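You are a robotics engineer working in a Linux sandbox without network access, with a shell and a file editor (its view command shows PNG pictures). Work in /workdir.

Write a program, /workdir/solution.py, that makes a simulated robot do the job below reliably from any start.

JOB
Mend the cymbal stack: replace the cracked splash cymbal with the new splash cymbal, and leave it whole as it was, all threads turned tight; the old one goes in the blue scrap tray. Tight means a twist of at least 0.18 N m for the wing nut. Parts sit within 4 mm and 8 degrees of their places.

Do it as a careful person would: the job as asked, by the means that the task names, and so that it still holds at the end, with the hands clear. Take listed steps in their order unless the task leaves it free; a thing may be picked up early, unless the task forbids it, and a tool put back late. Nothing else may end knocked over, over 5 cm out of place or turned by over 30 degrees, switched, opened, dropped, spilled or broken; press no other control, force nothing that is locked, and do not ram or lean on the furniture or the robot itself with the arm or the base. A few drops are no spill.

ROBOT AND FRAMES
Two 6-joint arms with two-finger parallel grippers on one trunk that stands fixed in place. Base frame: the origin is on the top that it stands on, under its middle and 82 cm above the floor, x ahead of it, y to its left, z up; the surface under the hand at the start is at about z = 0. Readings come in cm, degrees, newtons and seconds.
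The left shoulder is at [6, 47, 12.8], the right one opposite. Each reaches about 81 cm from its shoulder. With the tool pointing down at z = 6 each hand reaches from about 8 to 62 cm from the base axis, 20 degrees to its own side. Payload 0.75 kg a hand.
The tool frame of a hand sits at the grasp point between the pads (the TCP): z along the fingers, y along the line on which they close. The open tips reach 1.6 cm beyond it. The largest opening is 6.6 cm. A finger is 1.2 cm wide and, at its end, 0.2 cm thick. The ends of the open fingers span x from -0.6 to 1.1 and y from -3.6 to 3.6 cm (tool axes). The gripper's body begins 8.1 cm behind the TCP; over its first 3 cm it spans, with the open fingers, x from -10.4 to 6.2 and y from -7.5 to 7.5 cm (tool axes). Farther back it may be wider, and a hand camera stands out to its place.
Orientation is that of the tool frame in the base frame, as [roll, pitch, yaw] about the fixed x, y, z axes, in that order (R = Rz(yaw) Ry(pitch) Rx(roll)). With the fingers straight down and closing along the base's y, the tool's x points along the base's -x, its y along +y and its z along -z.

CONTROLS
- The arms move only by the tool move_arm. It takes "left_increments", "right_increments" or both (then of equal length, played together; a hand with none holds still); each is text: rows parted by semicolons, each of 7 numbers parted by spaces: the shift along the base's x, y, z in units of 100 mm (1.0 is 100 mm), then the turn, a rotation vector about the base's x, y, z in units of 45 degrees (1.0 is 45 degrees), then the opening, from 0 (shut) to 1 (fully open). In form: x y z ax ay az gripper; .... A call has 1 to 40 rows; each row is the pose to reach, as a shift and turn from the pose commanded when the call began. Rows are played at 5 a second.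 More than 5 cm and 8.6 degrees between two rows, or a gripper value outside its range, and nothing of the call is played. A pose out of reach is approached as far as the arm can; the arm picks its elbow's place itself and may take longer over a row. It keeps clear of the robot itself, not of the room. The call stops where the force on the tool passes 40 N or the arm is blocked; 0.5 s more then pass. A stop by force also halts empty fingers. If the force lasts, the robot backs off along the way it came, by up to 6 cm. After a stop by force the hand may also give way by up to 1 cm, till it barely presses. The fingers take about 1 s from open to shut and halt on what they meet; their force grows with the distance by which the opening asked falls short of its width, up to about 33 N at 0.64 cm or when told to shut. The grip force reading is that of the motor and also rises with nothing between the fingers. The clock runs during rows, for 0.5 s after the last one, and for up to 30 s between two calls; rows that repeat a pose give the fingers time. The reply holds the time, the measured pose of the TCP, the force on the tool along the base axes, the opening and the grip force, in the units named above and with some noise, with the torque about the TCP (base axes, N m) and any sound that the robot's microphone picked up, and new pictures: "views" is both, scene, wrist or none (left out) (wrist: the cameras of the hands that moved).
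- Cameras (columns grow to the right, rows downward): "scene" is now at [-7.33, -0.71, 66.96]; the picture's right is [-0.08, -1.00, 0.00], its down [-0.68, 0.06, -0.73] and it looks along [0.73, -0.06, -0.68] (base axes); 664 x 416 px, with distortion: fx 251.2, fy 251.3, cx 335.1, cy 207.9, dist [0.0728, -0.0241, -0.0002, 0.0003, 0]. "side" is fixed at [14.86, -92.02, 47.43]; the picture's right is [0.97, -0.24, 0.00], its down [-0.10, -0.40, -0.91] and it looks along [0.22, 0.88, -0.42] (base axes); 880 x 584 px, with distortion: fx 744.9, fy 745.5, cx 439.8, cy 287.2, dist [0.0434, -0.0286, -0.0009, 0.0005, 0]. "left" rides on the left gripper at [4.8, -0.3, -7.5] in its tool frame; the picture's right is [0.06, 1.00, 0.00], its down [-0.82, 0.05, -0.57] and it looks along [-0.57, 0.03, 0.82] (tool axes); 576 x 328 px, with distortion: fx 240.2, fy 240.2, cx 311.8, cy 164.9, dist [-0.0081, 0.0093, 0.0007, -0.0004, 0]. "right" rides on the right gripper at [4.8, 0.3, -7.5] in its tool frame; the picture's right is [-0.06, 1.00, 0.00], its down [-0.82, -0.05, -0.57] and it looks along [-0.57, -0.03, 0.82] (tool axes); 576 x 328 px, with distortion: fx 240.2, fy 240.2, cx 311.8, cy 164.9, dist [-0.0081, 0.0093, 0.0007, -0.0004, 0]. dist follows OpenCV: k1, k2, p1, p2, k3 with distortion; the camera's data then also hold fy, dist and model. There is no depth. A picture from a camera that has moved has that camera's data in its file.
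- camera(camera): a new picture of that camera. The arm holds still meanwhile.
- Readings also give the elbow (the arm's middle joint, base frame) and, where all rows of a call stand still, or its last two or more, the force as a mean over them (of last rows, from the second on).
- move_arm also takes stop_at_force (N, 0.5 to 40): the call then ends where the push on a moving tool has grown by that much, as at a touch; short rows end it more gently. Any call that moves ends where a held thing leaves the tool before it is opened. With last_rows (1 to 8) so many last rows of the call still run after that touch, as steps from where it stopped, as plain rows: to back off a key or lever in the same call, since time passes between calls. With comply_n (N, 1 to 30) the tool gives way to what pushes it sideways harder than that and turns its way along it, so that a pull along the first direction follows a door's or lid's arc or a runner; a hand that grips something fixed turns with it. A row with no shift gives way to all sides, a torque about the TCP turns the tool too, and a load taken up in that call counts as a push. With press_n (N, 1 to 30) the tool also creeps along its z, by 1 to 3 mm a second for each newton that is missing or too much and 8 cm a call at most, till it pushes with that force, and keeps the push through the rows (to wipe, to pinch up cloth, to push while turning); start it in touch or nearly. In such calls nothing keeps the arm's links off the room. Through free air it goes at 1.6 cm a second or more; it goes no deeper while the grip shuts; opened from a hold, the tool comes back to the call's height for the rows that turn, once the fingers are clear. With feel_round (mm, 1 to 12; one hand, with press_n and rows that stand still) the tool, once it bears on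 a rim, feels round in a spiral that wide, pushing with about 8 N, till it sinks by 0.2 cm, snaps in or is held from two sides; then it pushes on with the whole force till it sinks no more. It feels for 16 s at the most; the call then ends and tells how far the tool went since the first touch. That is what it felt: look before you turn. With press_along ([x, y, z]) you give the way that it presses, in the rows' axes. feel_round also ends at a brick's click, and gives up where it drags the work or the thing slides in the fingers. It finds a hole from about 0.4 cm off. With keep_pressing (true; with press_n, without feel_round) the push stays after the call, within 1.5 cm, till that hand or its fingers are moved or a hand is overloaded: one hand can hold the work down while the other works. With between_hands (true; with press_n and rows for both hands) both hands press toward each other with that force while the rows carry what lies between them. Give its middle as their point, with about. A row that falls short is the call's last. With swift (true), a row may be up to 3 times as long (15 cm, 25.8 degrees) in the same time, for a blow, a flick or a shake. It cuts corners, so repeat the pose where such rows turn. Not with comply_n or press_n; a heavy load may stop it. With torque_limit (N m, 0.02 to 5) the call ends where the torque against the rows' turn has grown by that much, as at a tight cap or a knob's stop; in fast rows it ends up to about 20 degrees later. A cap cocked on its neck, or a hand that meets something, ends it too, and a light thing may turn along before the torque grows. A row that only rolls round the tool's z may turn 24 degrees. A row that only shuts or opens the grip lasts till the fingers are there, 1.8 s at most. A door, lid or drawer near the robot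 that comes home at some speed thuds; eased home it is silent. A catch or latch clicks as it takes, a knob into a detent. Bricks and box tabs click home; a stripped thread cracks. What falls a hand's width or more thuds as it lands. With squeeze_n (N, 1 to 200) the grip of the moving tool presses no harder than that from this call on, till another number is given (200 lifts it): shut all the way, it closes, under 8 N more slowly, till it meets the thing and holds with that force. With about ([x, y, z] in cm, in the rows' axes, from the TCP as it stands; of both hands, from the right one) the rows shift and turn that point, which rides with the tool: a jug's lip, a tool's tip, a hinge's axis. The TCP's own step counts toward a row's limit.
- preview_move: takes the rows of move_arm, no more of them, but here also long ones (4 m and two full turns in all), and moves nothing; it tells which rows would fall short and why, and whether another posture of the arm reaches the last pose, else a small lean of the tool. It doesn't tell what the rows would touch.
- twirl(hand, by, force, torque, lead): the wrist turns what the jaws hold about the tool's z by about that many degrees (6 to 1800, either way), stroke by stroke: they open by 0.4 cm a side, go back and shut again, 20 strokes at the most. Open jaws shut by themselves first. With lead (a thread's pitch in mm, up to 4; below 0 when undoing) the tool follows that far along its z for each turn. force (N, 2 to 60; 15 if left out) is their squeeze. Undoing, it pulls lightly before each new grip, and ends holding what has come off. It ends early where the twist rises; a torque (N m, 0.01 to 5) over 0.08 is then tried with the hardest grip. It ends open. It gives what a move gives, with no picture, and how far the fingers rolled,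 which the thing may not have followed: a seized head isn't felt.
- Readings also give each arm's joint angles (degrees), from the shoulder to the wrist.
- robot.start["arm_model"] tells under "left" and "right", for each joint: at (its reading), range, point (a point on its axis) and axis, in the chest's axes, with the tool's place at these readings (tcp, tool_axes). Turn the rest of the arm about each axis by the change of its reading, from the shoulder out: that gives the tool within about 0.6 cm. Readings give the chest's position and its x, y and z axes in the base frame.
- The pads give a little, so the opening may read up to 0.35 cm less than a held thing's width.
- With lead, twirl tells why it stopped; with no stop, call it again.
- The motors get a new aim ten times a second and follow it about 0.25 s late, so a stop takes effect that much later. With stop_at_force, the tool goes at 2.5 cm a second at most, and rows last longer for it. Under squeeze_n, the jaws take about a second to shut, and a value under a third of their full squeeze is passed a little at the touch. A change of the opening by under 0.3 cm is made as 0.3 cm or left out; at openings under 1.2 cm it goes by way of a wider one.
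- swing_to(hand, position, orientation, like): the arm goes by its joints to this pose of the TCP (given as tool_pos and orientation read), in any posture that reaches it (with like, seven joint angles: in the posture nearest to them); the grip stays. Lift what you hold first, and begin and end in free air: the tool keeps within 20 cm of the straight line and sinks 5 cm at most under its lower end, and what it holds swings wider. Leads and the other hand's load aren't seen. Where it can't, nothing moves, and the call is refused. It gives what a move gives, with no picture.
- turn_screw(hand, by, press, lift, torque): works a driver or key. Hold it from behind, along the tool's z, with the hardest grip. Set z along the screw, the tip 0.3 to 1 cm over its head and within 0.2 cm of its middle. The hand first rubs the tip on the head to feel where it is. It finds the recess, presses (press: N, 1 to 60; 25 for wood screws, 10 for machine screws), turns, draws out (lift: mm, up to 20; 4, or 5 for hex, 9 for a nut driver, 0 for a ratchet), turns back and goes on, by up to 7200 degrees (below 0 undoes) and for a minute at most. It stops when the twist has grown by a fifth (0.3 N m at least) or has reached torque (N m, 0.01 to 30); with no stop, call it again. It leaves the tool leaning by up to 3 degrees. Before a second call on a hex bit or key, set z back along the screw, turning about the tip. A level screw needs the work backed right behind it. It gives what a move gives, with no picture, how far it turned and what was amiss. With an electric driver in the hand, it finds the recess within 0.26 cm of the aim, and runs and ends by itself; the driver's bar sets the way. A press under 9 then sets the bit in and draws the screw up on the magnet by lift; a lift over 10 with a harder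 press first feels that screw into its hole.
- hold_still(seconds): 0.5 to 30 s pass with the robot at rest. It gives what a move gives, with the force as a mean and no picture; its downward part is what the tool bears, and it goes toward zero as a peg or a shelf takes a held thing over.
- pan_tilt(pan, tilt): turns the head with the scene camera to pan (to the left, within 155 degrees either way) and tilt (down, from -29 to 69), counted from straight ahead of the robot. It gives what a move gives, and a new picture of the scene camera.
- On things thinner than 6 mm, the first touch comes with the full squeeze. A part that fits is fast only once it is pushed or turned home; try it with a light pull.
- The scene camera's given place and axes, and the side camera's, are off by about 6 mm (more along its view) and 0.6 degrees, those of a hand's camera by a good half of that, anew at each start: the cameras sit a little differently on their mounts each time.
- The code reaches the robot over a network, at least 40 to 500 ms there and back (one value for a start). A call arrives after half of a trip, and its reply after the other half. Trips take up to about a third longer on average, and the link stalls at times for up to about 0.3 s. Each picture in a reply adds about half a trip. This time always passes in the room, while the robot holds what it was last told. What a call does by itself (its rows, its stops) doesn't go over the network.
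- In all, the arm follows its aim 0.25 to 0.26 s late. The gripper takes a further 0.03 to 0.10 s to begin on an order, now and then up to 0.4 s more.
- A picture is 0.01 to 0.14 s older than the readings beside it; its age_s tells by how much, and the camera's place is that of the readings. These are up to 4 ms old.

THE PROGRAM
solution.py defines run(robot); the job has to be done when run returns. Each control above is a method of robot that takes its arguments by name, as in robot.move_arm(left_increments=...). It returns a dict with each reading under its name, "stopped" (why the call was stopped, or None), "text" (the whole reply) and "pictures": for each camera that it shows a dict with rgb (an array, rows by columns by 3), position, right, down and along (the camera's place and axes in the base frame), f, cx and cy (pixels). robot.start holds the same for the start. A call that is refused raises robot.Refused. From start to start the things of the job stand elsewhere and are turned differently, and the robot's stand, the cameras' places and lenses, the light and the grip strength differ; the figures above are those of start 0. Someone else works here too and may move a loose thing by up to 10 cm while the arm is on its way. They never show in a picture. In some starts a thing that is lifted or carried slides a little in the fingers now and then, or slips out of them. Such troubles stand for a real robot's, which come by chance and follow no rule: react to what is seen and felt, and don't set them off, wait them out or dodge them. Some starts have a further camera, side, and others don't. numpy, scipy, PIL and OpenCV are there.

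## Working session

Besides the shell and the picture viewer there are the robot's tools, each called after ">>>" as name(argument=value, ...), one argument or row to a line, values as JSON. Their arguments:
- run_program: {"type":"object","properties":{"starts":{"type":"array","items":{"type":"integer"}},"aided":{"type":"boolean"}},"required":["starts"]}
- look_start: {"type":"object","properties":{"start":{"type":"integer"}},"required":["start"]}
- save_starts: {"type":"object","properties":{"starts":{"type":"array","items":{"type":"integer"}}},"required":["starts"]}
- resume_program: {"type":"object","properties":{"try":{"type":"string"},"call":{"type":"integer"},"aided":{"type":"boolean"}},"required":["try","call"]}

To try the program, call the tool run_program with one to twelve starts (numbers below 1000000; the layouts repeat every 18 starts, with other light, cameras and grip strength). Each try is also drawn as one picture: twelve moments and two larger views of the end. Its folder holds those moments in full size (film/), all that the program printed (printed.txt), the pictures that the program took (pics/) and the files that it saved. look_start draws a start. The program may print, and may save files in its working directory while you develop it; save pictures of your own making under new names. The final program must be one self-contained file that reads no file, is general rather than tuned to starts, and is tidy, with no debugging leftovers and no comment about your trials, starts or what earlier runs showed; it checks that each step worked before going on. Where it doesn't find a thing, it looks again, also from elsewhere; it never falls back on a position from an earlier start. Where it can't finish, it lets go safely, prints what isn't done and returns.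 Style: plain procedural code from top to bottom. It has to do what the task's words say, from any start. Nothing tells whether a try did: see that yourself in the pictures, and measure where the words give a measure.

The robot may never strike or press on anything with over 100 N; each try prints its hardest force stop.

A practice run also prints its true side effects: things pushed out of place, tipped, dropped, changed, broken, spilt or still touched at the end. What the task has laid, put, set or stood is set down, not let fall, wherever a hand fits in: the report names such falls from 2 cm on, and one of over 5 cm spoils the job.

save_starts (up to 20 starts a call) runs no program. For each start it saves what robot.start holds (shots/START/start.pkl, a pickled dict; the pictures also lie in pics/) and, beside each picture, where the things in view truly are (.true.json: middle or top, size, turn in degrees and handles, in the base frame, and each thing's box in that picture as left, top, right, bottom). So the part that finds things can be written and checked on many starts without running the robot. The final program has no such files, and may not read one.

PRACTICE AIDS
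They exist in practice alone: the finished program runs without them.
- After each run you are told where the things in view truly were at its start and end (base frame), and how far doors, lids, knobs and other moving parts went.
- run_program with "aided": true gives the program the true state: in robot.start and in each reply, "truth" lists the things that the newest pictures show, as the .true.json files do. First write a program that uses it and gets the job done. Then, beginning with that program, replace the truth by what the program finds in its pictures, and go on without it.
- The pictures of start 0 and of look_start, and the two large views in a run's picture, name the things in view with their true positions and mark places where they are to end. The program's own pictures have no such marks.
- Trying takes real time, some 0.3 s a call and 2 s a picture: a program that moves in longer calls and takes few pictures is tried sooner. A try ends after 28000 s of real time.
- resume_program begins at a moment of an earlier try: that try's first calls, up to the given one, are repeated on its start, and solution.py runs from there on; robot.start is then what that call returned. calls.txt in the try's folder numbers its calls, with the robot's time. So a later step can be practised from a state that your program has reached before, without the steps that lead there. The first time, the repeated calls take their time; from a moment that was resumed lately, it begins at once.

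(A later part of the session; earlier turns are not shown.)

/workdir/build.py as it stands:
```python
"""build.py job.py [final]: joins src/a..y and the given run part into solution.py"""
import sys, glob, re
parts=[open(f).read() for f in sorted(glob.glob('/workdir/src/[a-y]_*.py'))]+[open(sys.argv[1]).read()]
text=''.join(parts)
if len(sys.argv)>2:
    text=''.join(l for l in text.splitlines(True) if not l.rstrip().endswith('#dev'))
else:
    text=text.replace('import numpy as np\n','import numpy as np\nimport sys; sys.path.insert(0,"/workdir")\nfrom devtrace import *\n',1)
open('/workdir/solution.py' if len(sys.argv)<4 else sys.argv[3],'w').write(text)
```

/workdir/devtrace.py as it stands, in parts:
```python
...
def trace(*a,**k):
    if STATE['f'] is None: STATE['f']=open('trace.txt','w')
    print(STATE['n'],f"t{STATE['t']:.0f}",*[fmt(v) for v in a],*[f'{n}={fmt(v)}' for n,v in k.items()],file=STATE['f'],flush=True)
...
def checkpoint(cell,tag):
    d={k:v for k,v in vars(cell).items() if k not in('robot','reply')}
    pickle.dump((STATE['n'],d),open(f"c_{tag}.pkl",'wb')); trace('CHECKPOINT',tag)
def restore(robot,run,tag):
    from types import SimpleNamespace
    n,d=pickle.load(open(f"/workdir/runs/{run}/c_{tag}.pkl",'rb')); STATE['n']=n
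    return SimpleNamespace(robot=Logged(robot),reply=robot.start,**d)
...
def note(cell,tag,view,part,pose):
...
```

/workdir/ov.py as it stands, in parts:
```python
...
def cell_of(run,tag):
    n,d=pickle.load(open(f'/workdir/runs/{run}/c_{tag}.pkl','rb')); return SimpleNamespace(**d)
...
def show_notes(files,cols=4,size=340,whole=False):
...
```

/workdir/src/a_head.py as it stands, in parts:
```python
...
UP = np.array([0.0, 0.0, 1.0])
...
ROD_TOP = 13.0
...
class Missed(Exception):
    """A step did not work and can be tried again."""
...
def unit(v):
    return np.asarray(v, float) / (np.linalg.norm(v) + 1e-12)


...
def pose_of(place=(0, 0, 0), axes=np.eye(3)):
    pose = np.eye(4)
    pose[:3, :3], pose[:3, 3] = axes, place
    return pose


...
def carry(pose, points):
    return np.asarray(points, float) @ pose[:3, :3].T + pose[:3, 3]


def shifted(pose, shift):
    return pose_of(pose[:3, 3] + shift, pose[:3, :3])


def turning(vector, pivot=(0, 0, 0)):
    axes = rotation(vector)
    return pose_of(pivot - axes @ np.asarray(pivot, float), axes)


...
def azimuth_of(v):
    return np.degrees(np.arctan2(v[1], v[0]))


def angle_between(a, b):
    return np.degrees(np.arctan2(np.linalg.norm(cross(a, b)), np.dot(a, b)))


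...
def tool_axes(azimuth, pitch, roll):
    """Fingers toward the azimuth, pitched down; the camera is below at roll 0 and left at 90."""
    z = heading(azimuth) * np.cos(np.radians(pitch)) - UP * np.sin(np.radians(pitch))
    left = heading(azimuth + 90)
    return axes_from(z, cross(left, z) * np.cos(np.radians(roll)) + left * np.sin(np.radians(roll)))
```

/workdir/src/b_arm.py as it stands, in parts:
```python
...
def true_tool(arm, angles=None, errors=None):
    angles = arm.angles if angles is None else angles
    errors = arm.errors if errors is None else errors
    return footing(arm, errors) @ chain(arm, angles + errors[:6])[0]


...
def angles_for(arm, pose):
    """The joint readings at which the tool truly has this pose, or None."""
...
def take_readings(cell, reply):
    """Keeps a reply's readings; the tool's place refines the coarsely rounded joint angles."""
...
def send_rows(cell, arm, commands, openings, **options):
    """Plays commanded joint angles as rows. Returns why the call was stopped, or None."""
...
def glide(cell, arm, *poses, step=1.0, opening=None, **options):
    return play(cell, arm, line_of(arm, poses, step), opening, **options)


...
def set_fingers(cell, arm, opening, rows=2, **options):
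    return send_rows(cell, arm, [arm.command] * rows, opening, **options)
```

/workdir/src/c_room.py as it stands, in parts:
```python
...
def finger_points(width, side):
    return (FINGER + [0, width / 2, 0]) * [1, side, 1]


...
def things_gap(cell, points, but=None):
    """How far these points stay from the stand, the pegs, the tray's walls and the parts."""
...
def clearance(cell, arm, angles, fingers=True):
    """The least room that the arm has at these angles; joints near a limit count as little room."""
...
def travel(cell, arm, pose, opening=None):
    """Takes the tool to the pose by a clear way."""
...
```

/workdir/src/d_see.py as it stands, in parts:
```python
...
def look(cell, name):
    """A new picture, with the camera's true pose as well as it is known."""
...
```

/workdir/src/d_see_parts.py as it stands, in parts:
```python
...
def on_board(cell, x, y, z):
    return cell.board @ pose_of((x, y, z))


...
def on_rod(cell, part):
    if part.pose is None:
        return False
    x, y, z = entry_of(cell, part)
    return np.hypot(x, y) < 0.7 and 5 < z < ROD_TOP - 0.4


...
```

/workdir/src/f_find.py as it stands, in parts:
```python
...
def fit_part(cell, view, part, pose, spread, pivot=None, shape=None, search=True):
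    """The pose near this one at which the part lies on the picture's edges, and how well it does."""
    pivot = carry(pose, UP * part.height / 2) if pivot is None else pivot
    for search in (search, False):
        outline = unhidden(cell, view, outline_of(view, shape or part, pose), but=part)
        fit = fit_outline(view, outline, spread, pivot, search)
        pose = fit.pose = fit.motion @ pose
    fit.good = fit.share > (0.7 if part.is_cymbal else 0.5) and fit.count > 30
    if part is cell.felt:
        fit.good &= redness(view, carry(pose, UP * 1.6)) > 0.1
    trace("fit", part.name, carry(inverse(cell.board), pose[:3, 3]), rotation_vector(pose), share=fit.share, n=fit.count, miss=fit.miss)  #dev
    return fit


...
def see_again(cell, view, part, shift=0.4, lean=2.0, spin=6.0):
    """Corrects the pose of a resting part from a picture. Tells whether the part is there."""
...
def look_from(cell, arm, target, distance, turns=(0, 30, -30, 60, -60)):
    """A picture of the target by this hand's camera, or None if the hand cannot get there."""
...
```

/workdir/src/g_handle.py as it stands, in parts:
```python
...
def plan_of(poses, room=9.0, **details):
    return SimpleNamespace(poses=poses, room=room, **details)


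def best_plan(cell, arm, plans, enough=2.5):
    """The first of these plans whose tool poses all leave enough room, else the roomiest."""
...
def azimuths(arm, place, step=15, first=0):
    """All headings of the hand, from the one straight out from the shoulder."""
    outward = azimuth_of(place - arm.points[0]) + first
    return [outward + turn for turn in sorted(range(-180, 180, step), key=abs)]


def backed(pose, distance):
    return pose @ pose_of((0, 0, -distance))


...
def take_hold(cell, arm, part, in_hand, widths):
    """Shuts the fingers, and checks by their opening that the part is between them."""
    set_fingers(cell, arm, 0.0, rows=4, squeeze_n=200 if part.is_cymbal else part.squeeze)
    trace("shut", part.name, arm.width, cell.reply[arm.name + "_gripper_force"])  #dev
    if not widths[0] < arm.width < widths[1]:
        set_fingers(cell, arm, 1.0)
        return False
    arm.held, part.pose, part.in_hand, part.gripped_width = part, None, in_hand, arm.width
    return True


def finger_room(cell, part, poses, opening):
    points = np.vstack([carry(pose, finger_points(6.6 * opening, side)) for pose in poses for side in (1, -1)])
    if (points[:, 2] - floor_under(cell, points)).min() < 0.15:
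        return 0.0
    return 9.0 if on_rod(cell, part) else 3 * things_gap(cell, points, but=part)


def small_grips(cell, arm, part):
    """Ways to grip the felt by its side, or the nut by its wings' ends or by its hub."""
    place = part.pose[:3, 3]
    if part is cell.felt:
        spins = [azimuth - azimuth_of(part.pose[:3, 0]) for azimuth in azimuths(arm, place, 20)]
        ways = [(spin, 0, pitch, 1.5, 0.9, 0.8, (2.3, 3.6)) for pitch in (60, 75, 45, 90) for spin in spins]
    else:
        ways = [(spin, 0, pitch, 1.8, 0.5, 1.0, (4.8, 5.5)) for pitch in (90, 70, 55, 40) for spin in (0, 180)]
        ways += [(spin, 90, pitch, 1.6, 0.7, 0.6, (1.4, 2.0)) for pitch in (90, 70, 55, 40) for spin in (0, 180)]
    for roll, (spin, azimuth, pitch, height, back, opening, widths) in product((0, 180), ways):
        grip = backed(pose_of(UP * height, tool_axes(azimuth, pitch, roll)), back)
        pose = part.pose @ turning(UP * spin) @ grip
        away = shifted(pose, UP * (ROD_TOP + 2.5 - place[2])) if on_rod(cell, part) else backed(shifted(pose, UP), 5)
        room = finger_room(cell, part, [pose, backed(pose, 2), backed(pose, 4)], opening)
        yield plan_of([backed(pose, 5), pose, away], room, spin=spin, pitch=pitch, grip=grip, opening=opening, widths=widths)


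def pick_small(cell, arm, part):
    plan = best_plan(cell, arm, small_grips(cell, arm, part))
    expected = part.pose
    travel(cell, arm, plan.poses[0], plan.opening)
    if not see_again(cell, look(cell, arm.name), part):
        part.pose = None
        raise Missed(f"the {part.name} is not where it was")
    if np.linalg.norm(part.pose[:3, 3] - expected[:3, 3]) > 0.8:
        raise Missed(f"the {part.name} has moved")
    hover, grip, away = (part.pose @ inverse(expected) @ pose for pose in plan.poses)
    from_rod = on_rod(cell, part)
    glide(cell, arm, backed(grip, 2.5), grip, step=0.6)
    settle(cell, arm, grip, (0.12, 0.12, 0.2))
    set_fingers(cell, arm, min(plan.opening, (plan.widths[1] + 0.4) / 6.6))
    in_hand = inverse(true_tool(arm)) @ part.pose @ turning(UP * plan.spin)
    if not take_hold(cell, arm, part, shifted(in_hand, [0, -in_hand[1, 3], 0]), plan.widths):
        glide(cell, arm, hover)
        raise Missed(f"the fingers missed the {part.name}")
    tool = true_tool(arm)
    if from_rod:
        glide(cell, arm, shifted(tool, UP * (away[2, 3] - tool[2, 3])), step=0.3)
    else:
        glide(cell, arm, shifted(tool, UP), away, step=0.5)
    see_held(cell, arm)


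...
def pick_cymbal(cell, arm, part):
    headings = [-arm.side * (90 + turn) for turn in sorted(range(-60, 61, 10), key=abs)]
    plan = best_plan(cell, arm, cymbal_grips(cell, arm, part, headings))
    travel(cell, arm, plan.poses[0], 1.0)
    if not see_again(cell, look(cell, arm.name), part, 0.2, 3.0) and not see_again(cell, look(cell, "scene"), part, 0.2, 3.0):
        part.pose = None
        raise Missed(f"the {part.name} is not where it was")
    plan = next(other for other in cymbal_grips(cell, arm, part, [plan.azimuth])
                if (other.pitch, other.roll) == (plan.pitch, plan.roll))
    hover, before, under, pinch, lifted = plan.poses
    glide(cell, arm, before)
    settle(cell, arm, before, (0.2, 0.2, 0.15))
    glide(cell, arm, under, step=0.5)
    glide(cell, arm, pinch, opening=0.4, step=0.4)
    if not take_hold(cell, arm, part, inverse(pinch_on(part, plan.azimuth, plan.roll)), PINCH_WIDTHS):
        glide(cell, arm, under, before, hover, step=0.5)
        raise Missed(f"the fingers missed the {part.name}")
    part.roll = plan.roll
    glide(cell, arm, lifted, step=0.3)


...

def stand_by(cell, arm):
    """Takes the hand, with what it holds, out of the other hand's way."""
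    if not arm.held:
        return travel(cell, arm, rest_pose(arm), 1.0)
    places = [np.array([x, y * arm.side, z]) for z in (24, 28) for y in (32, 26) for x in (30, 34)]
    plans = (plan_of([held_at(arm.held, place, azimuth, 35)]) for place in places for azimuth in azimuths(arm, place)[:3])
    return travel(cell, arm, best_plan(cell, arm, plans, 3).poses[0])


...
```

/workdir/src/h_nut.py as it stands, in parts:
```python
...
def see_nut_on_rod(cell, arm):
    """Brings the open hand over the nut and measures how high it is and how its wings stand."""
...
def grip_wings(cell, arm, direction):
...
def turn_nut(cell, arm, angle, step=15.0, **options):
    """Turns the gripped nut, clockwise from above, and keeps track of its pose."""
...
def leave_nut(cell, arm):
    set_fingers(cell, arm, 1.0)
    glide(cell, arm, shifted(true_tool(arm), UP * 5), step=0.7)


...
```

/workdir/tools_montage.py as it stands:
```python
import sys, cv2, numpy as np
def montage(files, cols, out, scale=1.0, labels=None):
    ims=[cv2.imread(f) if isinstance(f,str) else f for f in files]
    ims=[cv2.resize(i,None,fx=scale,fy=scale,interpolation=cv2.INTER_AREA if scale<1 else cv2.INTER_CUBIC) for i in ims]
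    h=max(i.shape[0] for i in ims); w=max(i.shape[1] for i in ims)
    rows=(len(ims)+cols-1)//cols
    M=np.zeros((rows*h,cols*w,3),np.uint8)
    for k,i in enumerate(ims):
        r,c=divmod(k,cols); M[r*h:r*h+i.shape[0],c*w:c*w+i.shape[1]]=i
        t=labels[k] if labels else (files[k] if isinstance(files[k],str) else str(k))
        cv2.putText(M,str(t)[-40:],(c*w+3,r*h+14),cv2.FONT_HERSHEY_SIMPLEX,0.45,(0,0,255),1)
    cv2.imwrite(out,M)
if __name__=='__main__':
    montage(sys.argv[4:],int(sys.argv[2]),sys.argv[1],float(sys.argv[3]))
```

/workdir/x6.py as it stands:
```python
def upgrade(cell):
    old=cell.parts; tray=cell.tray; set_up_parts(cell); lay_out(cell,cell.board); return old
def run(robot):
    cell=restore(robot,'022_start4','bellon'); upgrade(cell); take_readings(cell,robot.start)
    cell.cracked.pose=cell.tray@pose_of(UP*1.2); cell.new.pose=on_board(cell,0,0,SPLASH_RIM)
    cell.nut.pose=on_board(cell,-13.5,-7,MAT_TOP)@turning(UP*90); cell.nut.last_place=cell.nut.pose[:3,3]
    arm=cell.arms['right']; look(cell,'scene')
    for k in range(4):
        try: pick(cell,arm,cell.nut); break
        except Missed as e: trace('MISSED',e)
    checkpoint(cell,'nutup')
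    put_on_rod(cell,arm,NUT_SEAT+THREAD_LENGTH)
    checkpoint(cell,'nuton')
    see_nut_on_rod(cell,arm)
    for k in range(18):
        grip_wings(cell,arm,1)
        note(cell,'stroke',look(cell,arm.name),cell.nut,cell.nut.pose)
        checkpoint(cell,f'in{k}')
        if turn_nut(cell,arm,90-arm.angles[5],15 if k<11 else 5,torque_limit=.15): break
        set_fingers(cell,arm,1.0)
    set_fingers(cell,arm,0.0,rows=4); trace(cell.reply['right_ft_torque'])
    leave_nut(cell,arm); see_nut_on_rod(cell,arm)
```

>>> resume_program(
  try="runs/022_start4",
  call=400,
  aided=true,
)

```text
start 4: the program crashed; ended at 851 s after 9 calls; force stops 0; side effects: none; picture: runs/023_start4/film.png
truly, at the start (base frame, cm): new splash cymbal middle [29.3, 26.0, 5.4], turned -90.0 degrees; bell cymbal middle [28.3, 0.0, 10.0], turned -90.0 degrees; wing nut middle [28.3, 0.0, 12.4], turned -90.0 degrees; cracked splash cymbal middle [28.3, 0.0, 7.2], turned -90.0 degrees; scrap top [25.8, -25.0, 1.2], turned -90.0 degrees; cymbal stand middle [28.3, 0.0, 6.9], turned -90.0 degrees; cymbal leaflet middle [52.8, 3.2, 13.3], turned -92.0 degrees; cymbal board middle [25.8, -0.5, 3.8], turned -90.0 degrees; blue scrap tray middle [25.8, -25.0, 2.2], turned -90.0 degrees
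truly, at the end (base frame, cm): new splash cymbal middle [28.4, 0.1, 7.3], turned -49.0 degrees; thick felt middle [28.3, 0.0, 9.6], turned -70.0 degrees; bell cymbal middle [28.3, -0.1, 10.2], turned -100.0 degrees; wing nut middle [20.0, -10.1, 2.2], turned 18.0 degrees; cracked splash cymbal middle [25.2, -23.5, 2.4], turned -69.0 degrees; scrap top [25.8, -24.8, 1.2], turned -90.0 degrees; blue scrap tray middle [25.8, -24.8, 2.2], turned -90.0 degrees; cymbal stand middle [28.3, 0.0, 6.9], turned -90.0 degrees; cymbal board middle [25.8, -0.5, 3.8], turned -90.0 degrees; cymbal leaflet middle [52.8, 3.2, 13.3], turned -92.0 degrees
Traceback (most recent call last):
  File "solution.py", line 1542, in run
    put_on_rod(cell,arm,NUT_SEAT+THREAD_LENGTH)
    ~~~~~~~~~~^^^^^^^^^^^^^^^^^^^^^^^^^^^^^^^^^
  File "solution.py", line 1334, in put_on_rod
    tilt, seat = TIP if part.is_cymbal else 0.0, on_board(cell, 0, 0, height)
                        ^^^^^^^^^^^^^^
AttributeError: 'NoneType' object has no attribute 'is_cymbal'
```

```bash
cd /workdir; cat runs/023_start4/trace.txt | cut -c1-240; python3 -c "
from ov import *
show_notes(sorted(glob.glob('runs/023_start4/n_*.pkl')),2,576,True)"; wc -l solution.py
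```

```text
401 t829 plan right {'room': np.float64(2.96016470536376), 'spin': 180, 'pitch': 70, 'opening': 0.6}
403 t837 fit wing nut [-12.47  -8.09   0.99] [-3.65  0.71 85.75] share=0.14 n=25 miss=0.69
403 t837 NOTE again wing nut true [ -8.3 -10.1   2.2] tilt 0 yaw 18.00 err [-4.19  2.05  0.16]
403 t837 MISSED the wing nut is not where it was
407 t844 guesses [(0.43, [-15.6, -18.4, 0.8]), (0.4, [-14.7, -16.3, 0.8]), (0.37, [-14.7, -18.1, 0.8]), (0.36, [-3.9, -4.0, 0.8])]
407 t844 fit wing nut [-15.62 -17.96   0.84] [-0.68 -0.93 16.29] share=0.27 n=42 miss=0.76
407 t844 fit wing nut [-14.81 -16.7    0.74] [  3.43  -0.23 165.19] share=0.36 n=68 miss=0.67
407 t844 fit wing nut [-15.   -18.23   0.89] [ 0.53 -1.13  0.28] share=0.38 n=63 miss=0.71
407 t844 fit wing nut [-4.27 -3.15  1.05] [-0.07  0.11 34.62] share=0.25 n=35 miss=0.68
407 t844 NOTE search wing nut true [ -8.3 -10.1   2.2] tilt 0 yaw 18.00 err None
409 t851 guesses [(0.54, [-8.4, -10.0, 0.8]), (0.5, [-33.0, 6.2, 0.0]), (0.47, [-8.4, -10.0, 0.8]), (0.45, [-33.3, 5.9, 0.0])]
409 t851 fit wing nut [-8.38 -9.97  0.71] [ -0.13   0.63 108.32] share=0.76 n=130 miss=0.45
409 t851 fit wing nut [-33.19   5.45  -0.17] [ 0.1  -0.42 30.56] share=0.39 n=66 miss=0.69
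409 t851 fit wing nut [-8.37 -9.97  0.72] [ -0.21   0.57 108.46] share=0.77 n=133 miss=0.45
409 t851 fit wing nut [-33.64   5.    -0.22] [ 0.98  0.   61.28] share=0.50 n=82 miss=0.63
409 t851 NOTE search wing nut true [ -8.3 -10.1   2.2] tilt 0 yaw 18.00 err [-0.05  0.12 -0.11]
409 t851 plan right {'room': 0.6}
409 t851 MISSED the right arm has no room for the next move
409 t851 plan right {'room': 0.6}
409 t851 MISSED the right arm has no room for the next move
409 t851 plan right {'room': 0.6}
409 t851 MISSED the right arm has no room for the next move
409 t851 CHECKPOINT nutup
1552 solution.py
```

View /workdir/v/m.png

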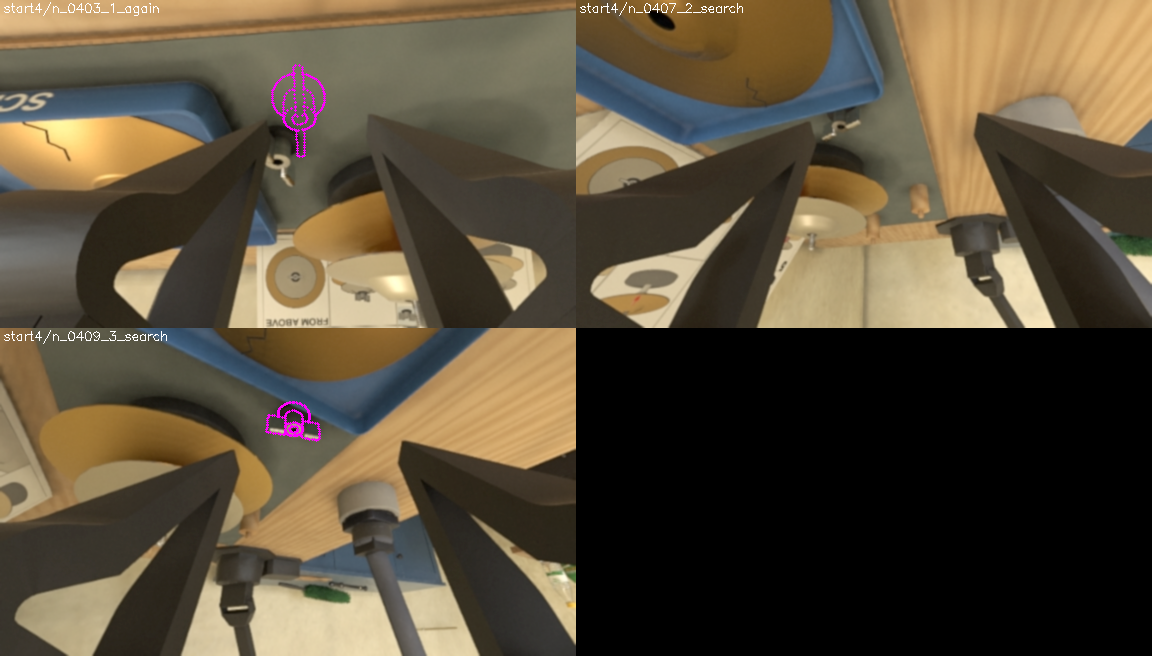

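```bash
cd /workdir; python3 - <<'E'
s=open('src/g_handle.py').read()
a=s.index('def small_grips'); b=s.index('def pick_small')
s=s[:a]+'''def small_grips(cell, arm, part):
    """Ways to grip the felt by its side, or the nut by its wings' ends or by one wing's faces."""
    place = part.pose[:3, 3]
    if part is cell.felt:
        spins = [azimuth - azimuth_of(part.pose[:3, 0]) for azimuth in azimuths(arm, place, 20)]
        ways = [(spin, (0, 0, 1.5), 0, pitch, 0.9, (2.3, 3.6)) for pitch in (60, 75, 45, 90) for spin in spins]
    else:
        pitches = (90, 75, 60, 48)
        ways = [(spin, (0, 0, 1.8), 0, pitch, 0.5, (4.8, 5.5)) for pitch in pitches for spin in (0, 180)]
        ways += [(spin, (0, -2.0, 1.9), 90, pitch, 0.8, (0.25, 0.7)) for pitch in pitches for spin in (0, 180)]
    for margin, roll, (spin, middle, azimuth, pitch, back, widths) in product((1.6, 0.8), (0, 180), ways):
        pose = part.pose @ turning(UP * spin) @ backed(pose_of(middle, tool_axes(azimuth, pitch, roll)), back)
        away = shifted(pose, UP * (ROD_TOP + 2.5 - place[2])) if on_rod(cell, part) else backed(shifted(pose, UP), 5)
        opening = min(1.0, (widths[1] + margin) / 6.6)
        room = min(2 * margin, finger_room(cell, part, [pose, backed(pose, 2), backed(pose, 4)], opening))
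        yield plan_of([backed(pose, 5), pose, away], room, spin=spin, pitch=pitch, opening=opening, widths=widths)


'''+s[b:]
open('src/g_handle.py','w').write(s)
E
python3 build.py x6.py; cat > f4.py <<'E'
from ov import *
cell=cell_of('023_start4','nutup')
arm=cell.arms['right']
for p in small_grips(cell,arm,cell.nut):
    qs=[angles_for(arm,x) for x in p.poses]
    if all(q is not None for q in qs): print(p.spin,p.pitch,round(p.opening,2),p.widths,round(p.room,2),[round(float(clearance(cell,arm,q,False)),1) for q in qs])
E
python3 f4.py; rm -f trace.txt
```

```text
0 90 1.0 (4.8, 5.5) -0.58 [5.7, 1.0, 6.3]
180 90 1.0 (4.8, 5.5) -0.74 [5.7, 1.0, 6.3]
0 75 1.0 (4.8, 5.5) 0.1 [6.9, 1.9, 7.9]
180 75 1.0 (4.8, 5.5) -0.25 [3.5, -0.5, 4.1]
0 60 1.0 (4.8, 5.5) -0.34 [6.9, 3.0, 7.8]
180 60 1.0 (4.8, 5.5) -1.68 [2.4, 0.3, 3.4]
0 48 1.0 (4.8, 5.5) -0.21 [4.5, 1.9, 5.5]
180 48 1.0 (4.8, 5.5) -1.21 [0.8, -0.9, 1.8]
0 90 0.35 (0.25, 0.7) -0.11 [5.7, 0.7, 6.5]
180 90 0.35 (0.25, 0.7) 1.05 [6.2, 2.3, 6.9]
0 75 0.35 (0.25, 0.7) -1.38 [3.4, 0.1, 4.1]
180 75 0.35 (0.25, 0.7) 0.26 [8.9, 5.1, 9.6]
0 60 0.35 (0.25, 0.7) -1.42 [0.2, -0.1, 1.2]
180 60 0.35 (0.25, 0.7) 0.11 [6.1, 4.3, 6.9]
0 48 0.35 (0.25, 0.7) -2.99 [0.1, -1.0, 0.2]
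180 48 0.35 (0.25, 0.7) 0.08 [4.1, 3.5, 4.7]
0 90 1.0 (4.8, 5.5) -0.74 [5.7, 1.0, 6.3]
180 90 1.0 (4.8, 5.5) -0.58 [5.7, 1.0, 6.3]
0 75 1.0 (4.8, 5.5) -0.42 [6.9, 1.9, 7.9]
180 75 1.0 (4.8, 5.5) -1.01 [3.5, -0.5, 4.1]
0 60 1.0 (4.8, 5.5) -0.26 [6.6, 2.2, 7.6]
180 60 1.0 (4.8, 5.5) -0.7 [2.4, 0.4, 3.4]
0 48 1.0 (4.8, 5.5) -0.14 [3.1, -0.7, 4.1]
180 48 1.0 (4.8, 5.5) -1.33 [0.8, -0.9, 1.8]
0 90 0.35 (0.25, 0.7) -0.12 [5.8, 1.8, 6.6]
180 90 0.35 (0.25, 0.7) 1.04 [6.3, 2.0, 7.3]
0 75 0.35 (0.25, 0.7) -0.68 [3.4, -0.2, 4.1]
180 75 0.35 (0.25, 0.7) 0.65 [8.6, 4.3, 9.5]
0 60 0.35 (0.25, 0.7) -1.25 [0.2, 0.1, 1.2]
180 60 0.35 (0.25, 0.7) 0.47 [6.1, 5.2, 6.9]
0 48 0.35 (0.25, 0.7) -1.54 [0.1, -1.0, 0.6]
180 48 0.35 (0.25, 0.7) 0.34 [4.1, 2.2, 4.7]
0 90 0.95 (4.8, 5.5) -0.5 [5.7, 1.0, 6.3]
180 90 0.95 (4.8, 5.5) -0.66 [5.7, 1.0, 6.3]
0 75 0.95 (4.8, 5.5) 0.09 [6.9, 1.9, 7.9]
180 75 0.95 (4.8, 5.5) -0.25 [3.5, -0.5, 4.1]
0 60 0.95 (4.8, 5.5) -0.35 [6.9, 3.0, 7.8]
180 60 0.95 (4.8, 5.5) -1.58 [2.4, 0.3, 3.4]
0 48 0.95 (4.8, 5.5) -0.35 [4.5, 1.9, 5.5]
180 48 0.95 (4.8, 5.5) -1.12 [0.8, -0.9, 1.8]
0 90 0.23 (0.25, 0.7) -0.11 [5.7, 0.7, 6.5]
180 90 0.23 (0.25, 0.7) 1.6 [6.2, 2.3, 6.9]
0 75 0.23 (0.25, 0.7) -1.39 [3.4, 0.1, 4.1]
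180 75 0.23 (0.25, 0.7) 1.39 [8.9, 5.1, 9.6]
0 60 0.23 (0.25, 0.7) -1.01 [0.2, -0.1, 1.2]
180 60 0.23 (0.25, 0.7) 0.74 [6.1, 4.3, 6.9]
0 48 0.23 (0.25, 0.7) -2.29 [0.1, -1.0, 0.2]
180 48 0.23 (0.25, 0.7) -0.51 [4.1, 3.5, 4.7]
0 90 0.95 (4.8, 5.5) -0.66 [5.7, 1.0, 6.3]
180 90 0.95 (4.8, 5.5) -0.5 [5.7, 1.0, 6.3]
0 75 0.95 (4.8, 5.5) -0.43 [6.9, 1.9, 7.9]
180 75 0.95 (4.8, 5.5) -1.01 [3.5, -0.5, 4.1]
0 60 0.95 (4.8, 5.5) -0.2 [6.6, 2.2, 7.6]
180 60 0.95 (4.8, 5.5) -0.61 [2.4, 0.4, 3.4]
0 48 0.95 (4.8, 5.5) 0.0 [3.1, -0.7, 4.1]
180 48 0.95 (4.8, 5.5) -1.24 [0.8, -0.9, 1.8]
0 90 0.23 (0.25, 0.7) -0.13 [5.8, 1.8, 6.6]
180 90 0.23 (0.25, 0.7) 1.6 [6.3, 2.0, 7.3]
0 75 0.23 (0.25, 0.7) -0.66 [3.4, -0.2, 4.1]
180 75 0.23 (0.25, 0.7) 1.6 [8.6, 4.3, 9.5]
0 60 0.23 (0.25, 0.7) -1.26 [0.2, 0.1, 1.2]
180 60 0.23 (0.25, 0.7) 1.34 [6.1, 5.2, 6.9]
0 48 0.23 (0.25, 0.7) -0.91 [0.1, -1.0, 0.6]
180 48 0.23 (0.25, 0.7) -0.22 [4.1, 2.2, 4.7]
```

```bash
cd /workdir; python3 - <<'E'
s=open('src/g_handle.py').read()
s=s.replace('''    set_fingers(cell, arm, 0.0, rows=4, squeeze_n=200 if part.is_cymbal else part.squeeze)
''','''    opening = arm.opening
    set_fingers(cell, arm, 0.0, rows=4, squeeze_n=200 if part.is_cymbal else part.squeeze)
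''')
s=s.replace('''        set_fingers(cell, arm, 1.0)
        return False
''','''        set_fingers(cell, arm, opening)
        return False
''')
s=s.replace("glide(cell, arm, under, before, hover, step=0.5)","glide(cell, arm, under, before, hover, opening=1.0, step=0.5)")
open('src/g_handle.py','w').write(s)
s=open('x6.py').read()
a=s.index("    cell=restore"); b=s.index("    arm=cell.arms")
s=s[:a]+"    cell=restore(robot,'023_start4','nutup'); take_readings(cell,robot.start)\n"+s[b:]
open('x6.py','w').write(s)
E
python3 build.py x6.py
```

```text
(no output)
```

>>> resume_program(
  try="runs/023_start4",
  call=409,
  aided=true,
)

```text
start 4: the program ran to its end; ended at 1009 s after 89 calls; force stops 0; side effects: none; picture: runs/024_start4/film.png
truly, at the start (base frame, cm): new splash cymbal middle [29.3, 26.0, 5.4], turned -90.0 degrees; bell cymbal middle [28.3, 0.0, 10.0], turned -90.0 degrees; wing nut middle [28.3, 0.0, 12.4], turned -90.0 degrees; cracked splash cymbal middle [28.3, 0.0, 7.2], turned -90.0 degrees; scrap top [25.8, -25.0, 1.2], turned -90.0 degrees; cymbal stand middle [28.3, 0.0, 6.9], turned -90.0 degrees; cymbal leaflet middle [52.8, 3.2, 13.3], turned -92.0 degrees; cymbal board middle [25.8, -0.5, 3.8], turned -90.0 degrees; blue scrap tray middle [25.8, -25.0, 2.2], turned -90.0 degrees
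truly, at the end (base frame, cm): new splash cymbal middle [28.4, 0.1, 7.3], turned -49.0 degrees; bell cymbal middle [28.3, -0.3, 10.2], turned -101.0 degrees; wing nut middle [28.3, 0.0, 12.6], turned -127.0 degrees; cracked splash cymbal middle [25.2, -23.5, 2.4], turned -69.0 degrees; scrap top [25.8, -24.8, 1.2], turned -90.0 degrees; cymbal stand middle [28.3, 0.0, 6.9], turned -90.0 degrees; cymbal board middle [25.8, -0.5, 3.8], turned -90.0 degrees; cymbal leaflet middle [52.8, 3.2, 13.3], turned -92.0 degrees; blue scrap tray middle [25.8, -24.8, 2.2], turned -90.0 degrees
```

```bash
cd /workdir; cat runs/024_start4/trace.txt | grep -v CHECKP | cut -c1-250; python3 -c "
from ov import *
f=sorted(glob.glob('runs/024_start4/n_*.pkl')); show_notes(f[:8]+f[-4:],4,340)"
```

```text
410 t851 plan right {'room': 1.6, 'spin': 180, 'pitch': 90, 'opening': 0.2272727272727273}
413 t856 fit wing nut [ -8.4  -10.07   0.86] [ -0.32   1.39 107.62] share=0.74 n=101 miss=0.41
413 t856 NOTE again wing nut true [ -8.3 -10.1   2.2] tilt 0 yaw 18.00 err [-0.07  0.04  0.03]
416 t862 shut wing nut 0.51 18.10
418 t866 fit wing nut [-8.18 -9.97  6.75] [ -1.26  -0.43 -72.41] share=0.00 n=0 miss=1.00
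418 t866 fit wing nut [-8.18 -9.97  6.75] [ -1.26  -0.43 -72.41] share=0.00 n=0 miss=1.00
418 t866 NOTE held wing nut true [-8.1 -9.9  8.1] tilt 1 yaw 18.00 err [-0.05 -0.06  0.02]
418 t866 held change [ 0.  0. -0.  0.  0. -0.]
418 t866 plan right {'room': 9.0, 'azimuth': np.float64(64.11965587718925)}
422 t880 fit wing nut [ 0.01 -0.15 13.99] [ -0.17   0.15 -25.92] share=0.00 n=0 miss=1.00
422 t880 fit wing nut [-0.67 -1.09 12.27] [ -5.61   3.38 -25.37] share=0.49 n=25 miss=0.61
422 t880 NOTE held wing nut true [ 0.  -0.1 15.3] tilt 1 yaw 64.00 err [-0.56 -0.87 -1.67]
422 t880 held change [ 1.12  0.2   1.73 -1.92  5.98 -0.53]
426 t886 fit wing nut [ 0.01 -0.03 11.85] [  0.15   0.05 -25.9 ] share=0.00 n=0 miss=1.00
426 t886 fit wing nut [-1.47 -2.7  11.07] [-34.32   9.85 -24.7 ] share=0.35 n=29 miss=0.62
426 t886 NOTE held wing nut true [ 0.   0.  13.1] tilt 0 yaw 64.00 err [-1.09 -2.01 -0.91]
426 t886 held change [ 3.05  0.16  0.78 -1.85 35.5  -0.39]
426 t886 entry [ 0.01 -0.03 11.85] [2.7 6.  5.8]
427 t888 lowest [ 0.01  0.04 11.82] [-2.2 -3.8  1.5]
430 t892 fit wing nut [ 0.03 -0.   11.91] [  0.58  -0.09 -25.22] share=0.74 n=141 miss=0.42
430 t892 NOTE again wing nut true [ 0.   0.  13.1] tilt 0 yaw 64.00 err [ 0.02 -0.02  0.18]
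432 t896 fit wing nut [ 0.03  0.01 11.74] [  0.05  -0.4  -26.45] share=0.69 n=132 miss=0.49
432 t896 fit wing nut [ 0.03  0.01 11.76] [  0.04  -0.32 -26.4 ] share=0.69 n=127 miss=0.48
432 t896 fit wing nut [ 0.03  0.   11.75] [-0.73 -0.63 22.35] share=0.55 n=106 miss=0.53
432 t896 fit wing nut [ 0.03  0.01 11.75] [ -0.55   0.03 153.52] share=0.68 n=130 miss=0.49
432 t896 NOTE nutrod wing nut true [ 0.   0.  13.1] tilt 0 yaw 64.00 err [0.02 0.01 0.01]
440 t909 NOTE stroke wing nut true [ 0.   0.  13.2] tilt 0 yaw 64.00 err [ 0.02  0.01 -0.09]
441 t913 turn 181.68 11.68 [ 0.01 -0.01 13.86] 5.11 [0.35, -0.01, 0.03] None
445 t918 NOTE stroke wing nut true [ 0.   0.  13.1] tilt 0 yaw -118.00 err [-0.   -0.   -0.05]
446 t922 turn 179.95 11.62 [-0.02 -0.01 13.99] 5.11 [-0.35, 0.06, 0.07] None
451 t929 NOTE stroke wing nut true [ 0.  0. 13.] tilt 0 yaw 63.00 err [-0.   -0.   -0.01]
452 t932 turn 180.11 11.55 [-0.18  0.01 13.75] 5.11 [-0.37, 0.14, 0.1] None
458 t941 NOTE stroke wing nut true [ 0.  0. 13.] tilt 0 yaw -117.00 err [-0.   -0.   -0.08]
459 t944 turn 180.68 11.49 [-0.01 -0.05 13.67] 5.11 [-0.32, 0.02, 0.07] None
464 t951 NOTE stroke wing nut true [ 0.   0.  12.9] tilt 0 yaw 62.00 err [-0.   -0.   -0.04]
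465 t955 turn 180.51 11.43 [-0.17  0.03 13.71] 5.11 [-0.45, 0.29, 0.06] None
470 t962 NOTE stroke wing nut true [ 0.   0.  12.8] tilt 0 yaw -118.00 err [-0. -0. -0.]
471 t966 turn 180.08 11.37 [-0.09  0.01 13.68] 5.11 [-0.49, 0.25, 0.08] None
475 t971 NOTE stroke wing nut true [ 0.   0.  12.8] tilt 0 yaw 63.00 err [-0.   -0.   -0.06]
476 t975 turn 180.17 11.30 [ 0.07 -0.08 13.48] 5.11 [-0.1, -0.08, 0.03] None
480 t981 NOTE stroke wing nut true [ 0.   0.  12.7] tilt 0 yaw -117.00 err [-0.   -0.   -0.03]
481 t984 turn 179.82 11.24 [-0.01 -0.03 13.59] 5.11 [-0.39, 0.04, 0.03] None
485 t990 NOTE stroke wing nut true [ 0.   0.  12.7] tilt 0 yaw 63.00 err [-0.   -0.   -0.09]
486 t994 turn 179.47 11.18 [ 0.04 -0.07 13.6 ] 5.11 [0.1, -0.13, 0.14] None
491 t1001 NOTE stroke wing nut true [ 0.   0.  12.6] tilt 0 yaw -117.00 err [-0.   -0.   -0.05]
492 t1002 STOPPED move_arm stopped in row 3 (right hand): the torque grew by the amount asked; the commanded pose is now the measured one
492 t1002 turn 7.93 11.18 [-0.09  0.   13.25] 5.12 [0.02, -0.1, -0.39] stopped in row 3 (right hand): the torque grew by the amount asked; the commanded pose is now the measured one
493 t1004 [-0.08, 0.11, -0.26]
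498 t1009 fit wing nut [ 0.05 -0.04 11.35] [  0.28   0.55 -37.55] share=0.66 n=126 miss=0.48
498 t1009 fit wing nut [ 0.05 -0.05 11.35] [  0.34   0.69 -37.07] share=0.69 n=129 miss=0.48
498 t1009 fit wing nut [ 0.05 -0.05 11.33] [ 0.36  0.13 65.43] share=0.54 n=108 miss=0.51
498 t1009 fit wing nut [ 0.05 -0.04 11.34] [  0.68  -0.32 142.45] share=0.67 n=128 miss=0.48
498 t1009 NOTE nutrod wing nut true [ 0.   0.  12.6] tilt 0 yaw -127.00 err [ 0.07 -0.06  0.12]
```

View /workdir/v/m.png

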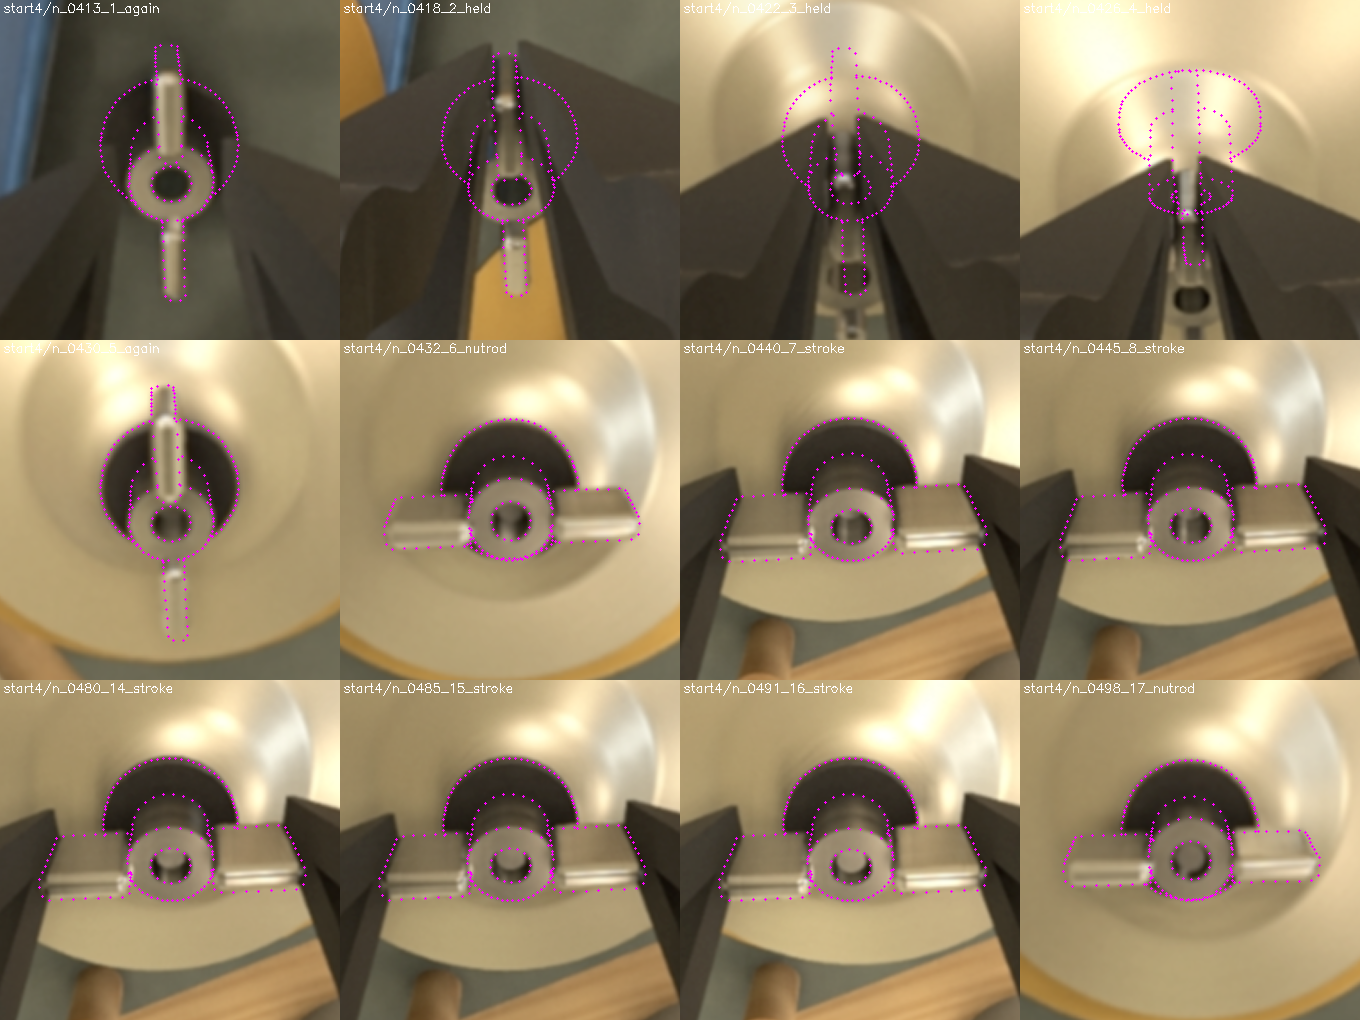

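```bash
cd /workdir
python3 - <<'E'
s=open('src/g_handle.py').read()
s=s.replace('''def stand_by(cell, arm):''','''def press_level(cell, arm, part):
    """Friction on the felt can hold a cymbal askew: a fingertip presses its high side down."""
    for attempt in range(4):
        lean = part.pose[:3, 2]
        if angle_between(lean, UP) < 2.0:
            return
        top = part.seat + 0.1 + 1.2 * np.tan(np.radians(part.slope))
        spot = on_board(cell, 0, 0, top)[:3, 3] - unit(lean * [1, 1, 0]) * (part.radius - 1.2)
        plans = []
        for pitch, azimuth in product((60, 45, 75), azimuths(arm, spot)):
            axes = tool_axes(azimuth, pitch, 0)
            pose = pose_of(spot - axes @ [0.95, 0, 1.7], axes)
            fingers = carry(pose, np.vstack([finger_points(0, 1), finger_points(0, -1)]))
            plans.append(plan_of([shifted(pose, UP * 4), pose], things_gap(cell, fingers, but=part) + 1))
        above, pressing = best_plan(cell, arm, plans).poses
        travel(cell, arm, above, 0.0)
        glide(cell, arm, pressing, step=0.3)
        trace("pressed", true_tool(arm)[:3, 3] - pressing[:3, 3])  #dev
        glide(cell, arm, above, opening=1.0)
        view = look_from(cell, arm, part.pose[:3, 3], 24)
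        if view is None or not see_again(cell, view, part, 0.2, 4.0):
            break
    raise Missed(f"the {part.name} does not lie level")


def stand_by(cell, arm):''')
open('src/g_handle.py','w').write(s)
s=open('src/f_find.py').read()
s=s.replace("and fit.count > 30","and fit.count > 40")
open('src/f_find.py','w').write(s)
E
cat > x6.py <<'E'
def run(robot):
    cell=restore(robot,'024_start4','nuton'); take_readings(cell,robot.start)
    arm=cell.arms['right']
    see_again(cell,look(cell,'scene'),cell.bell,.2,4)
    see_again(cell,look_from(cell,arm,cell.bell.pose[:3,3],24),cell.bell,.2,4)
    press_level(cell,arm,cell.bell)
    see_nut_on_rod(cell,arm)
    for k in range(11):
        grip_wings(cell,arm,1)
        if turn_nut(cell,arm,90-arm.angles[5],15,torque_limit=.15): break
        set_fingers(cell,arm,1.0)
    for k in range(4):
        grip_wings(cell,arm,1)
        checkpoint(cell,f'in{k}')
        note(cell,'stroke',look(cell,arm.name),cell.nut,cell.nut.pose)
        T=0; step=10
        while arm.angles[5]<88 and T<.45:
            send_rows(cell,arm,[arm.command+[0,0,0,0,0,step*f] for f in(.5,1,1,1,1)],0); T=cell.reply['right_ft_torque'][2]
            trace('step',arm.command[5],arm.angles[5],T,arm.width)
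            if T>.15: step=2
        turn_nut(cell,arm,.01)
        set_fingers(cell,arm,1.0)
        if T>=.45: break
    leave_nut(cell,arm); see_nut_on_rod(cell,arm)
E
python3 build.py x6.py; grep CHECK runs/024_start4/trace.txt | head -3
```

```text
418 t866 CHECKPOINT nutup
430 t892 CHECKPOINT nuton
440 t909 CHECKPOINT in0
```

>>> resume_program(
  try="runs/024_start4",
  call=430,
  aided=true,
)

```text
start 4: the program crashed; ended at 984 s after 23 calls; force stops 0; side effects: none; picture: runs/025_start4/film.png
truly, at the start (base frame, cm): new splash cymbal middle [29.3, 26.0, 5.4], turned -90.0 degrees; bell cymbal middle [28.3, 0.0, 10.0], turned -90.0 degrees; wing nut middle [28.3, 0.0, 12.4], turned -90.0 degrees; cracked splash cymbal middle [28.3, 0.0, 7.2], turned -90.0 degrees; scrap top [25.8, -25.0, 1.2], turned -90.0 degrees; cymbal stand middle [28.3, 0.0, 6.9], turned -90.0 degrees; cymbal leaflet middle [52.8, 3.2, 13.3], turned -92.0 degrees; cymbal board middle [25.8, -0.5, 3.8], turned -90.0 degrees; blue scrap tray middle [25.8, -25.0, 2.2], turned -90.0 degrees
truly, at the end (base frame, cm): new splash cymbal middle [28.4, 0.1, 7.3], turned -49.0 degrees; bell cymbal middle [28.3, -0.2, 10.2], turned -101.0 degrees; wing nut middle [28.3, 0.0, 13.1], turned 51.0 degrees; cracked splash cymbal middle [25.2, -23.5, 2.4], turned -69.0 degrees; scrap top [25.8, -24.8, 1.2], turned -90.0 degrees; cymbal stand middle [28.3, 0.0, 6.9], turned -90.0 degrees; cymbal board middle [25.8, -0.5, 3.8], turned -90.0 degrees; blue scrap tray middle [25.8, -24.8, 2.2], turned -90.0 degrees; cymbal leaflet middle [52.8, 3.2, 13.3], turned -92.0 degrees
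Traceback (most recent call last):
  File "solution.py", line 1563, in run
    press_level(cell,arm,cell.bell)
    ~~~~~~~~~~~^^^^^^^^^^^^^^^^^^^^
  File "solution.py", line 1391, in press_level
    raise Missed(f"the {part.name} does not lie level")
<run_path>.Missed: the bell cymbal does not lie level
```

```bash
cd /workdir; cat runs/025_start4/trace.txt | grep -v CHECKP | cut -c1-200; python3 -c "
from ov import *
f=sorted(glob.glob('runs/025_start4/n_*.pkl')); show_notes(f[:3],3,440)"; cat runs/025_start4/calls.txt | tail -24 | cut -c1-100
```

```text
431 t892 fit bell cymbal [ 0.13 -0.07  9.15] [ 5.59 -0.68  0.14] share=1.00 n=118 miss=0.06
431 t892 NOTE again bell cymbal true [ 0.  -0.1 10.2] tilt 6 yaw -100.00 err [ 0.12 -0.06 -0.11]
433 t894 fit bell cymbal [ 0.04 -0.07  9.3 ] [ 5.91 -0.77  0.14] share=0.94 n=131 miss=0.19
433 t894 NOTE again bell cymbal true [ 0.  -0.1 10.2] tilt 6 yaw -100.00 err [ 0.02 -0.06  0.04]
433 t894 plan right {'room': np.float64(2.6447613197250286)}
435 t907 pressed [-0.1  -0.07  0.13]
438 t917 fit bell cymbal [ 0.03 -0.06  9.27] [ 5.9  -1.02  0.15] share=0.92 n=131 miss=0.20
438 t917 NOTE again bell cymbal true [ 0.  -0.2 10.2] tilt 6 yaw -100.00 err [0.01 0.05 0.01]
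438 t917 plan right {'room': np.float64(2.5722662819156294)}
440 t929 pressed [-0.07  0.    0.24]
443 t939 fit bell cymbal [ 0.02 -0.06  9.28] [ 5.93 -1.08  0.16] share=0.92 n=131 miss=0.20
443 t939 NOTE again bell cymbal true [ 0.  -0.1 10.2] tilt 6 yaw -101.00 err [ 0.01 -0.06  0.02]
443 t939 plan right {'room': np.float64(2.5567989527230166)}
445 t951 pressed [ 0.04 -0.02  0.24]
448 t962 fit bell cymbal [ 0.02 -0.08  9.29] [ 5.84 -1.16  0.16] share=0.92 n=130 miss=0.20
448 t962 NOTE again bell cymbal true [ 0.  -0.2 10.2] tilt 6 yaw -101.00 err [0.   0.02 0.03]
448 t962 plan right {'room': np.float64(2.53209251291923)}
450 t974 pressed [-0.01 -0.08  0.21]
453 t984 fit bell cymbal [ 0.02 -0.08  9.28] [ 5.93 -1.24  0.17] share=0.92 n=131 miss=0.20
453 t984 NOTE again bell cymbal true [ 0.  -0.2 10.2] tilt 6 yaw -101.00 err [-0.    0.03  0.02]
430 892.1 s camera
431 892.2 s camera
432 894.5 s move_arm
433 894.7 s camera
434 903.0 s move_arm
435 906.8 s move_arm
436 908.4 s move_arm
437 917.1 s move_arm
438 917.1 s camera
439 925.4 s move_arm
440 929.0 s move_arm
441 930.6 s move_arm
442 939.4 s move_arm
443 939.5 s camera
444 947.7 s move_arm
445 951.4 s move_arm
446 953.0 s move_arm
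447 961.7 s move_arm
448 961.7 s camera
449 970.0 s move_arm
450 973.6 s move_arm
451 975.2 s move_arm
452 983.9 s move_arm
453 984.0 s camera
```

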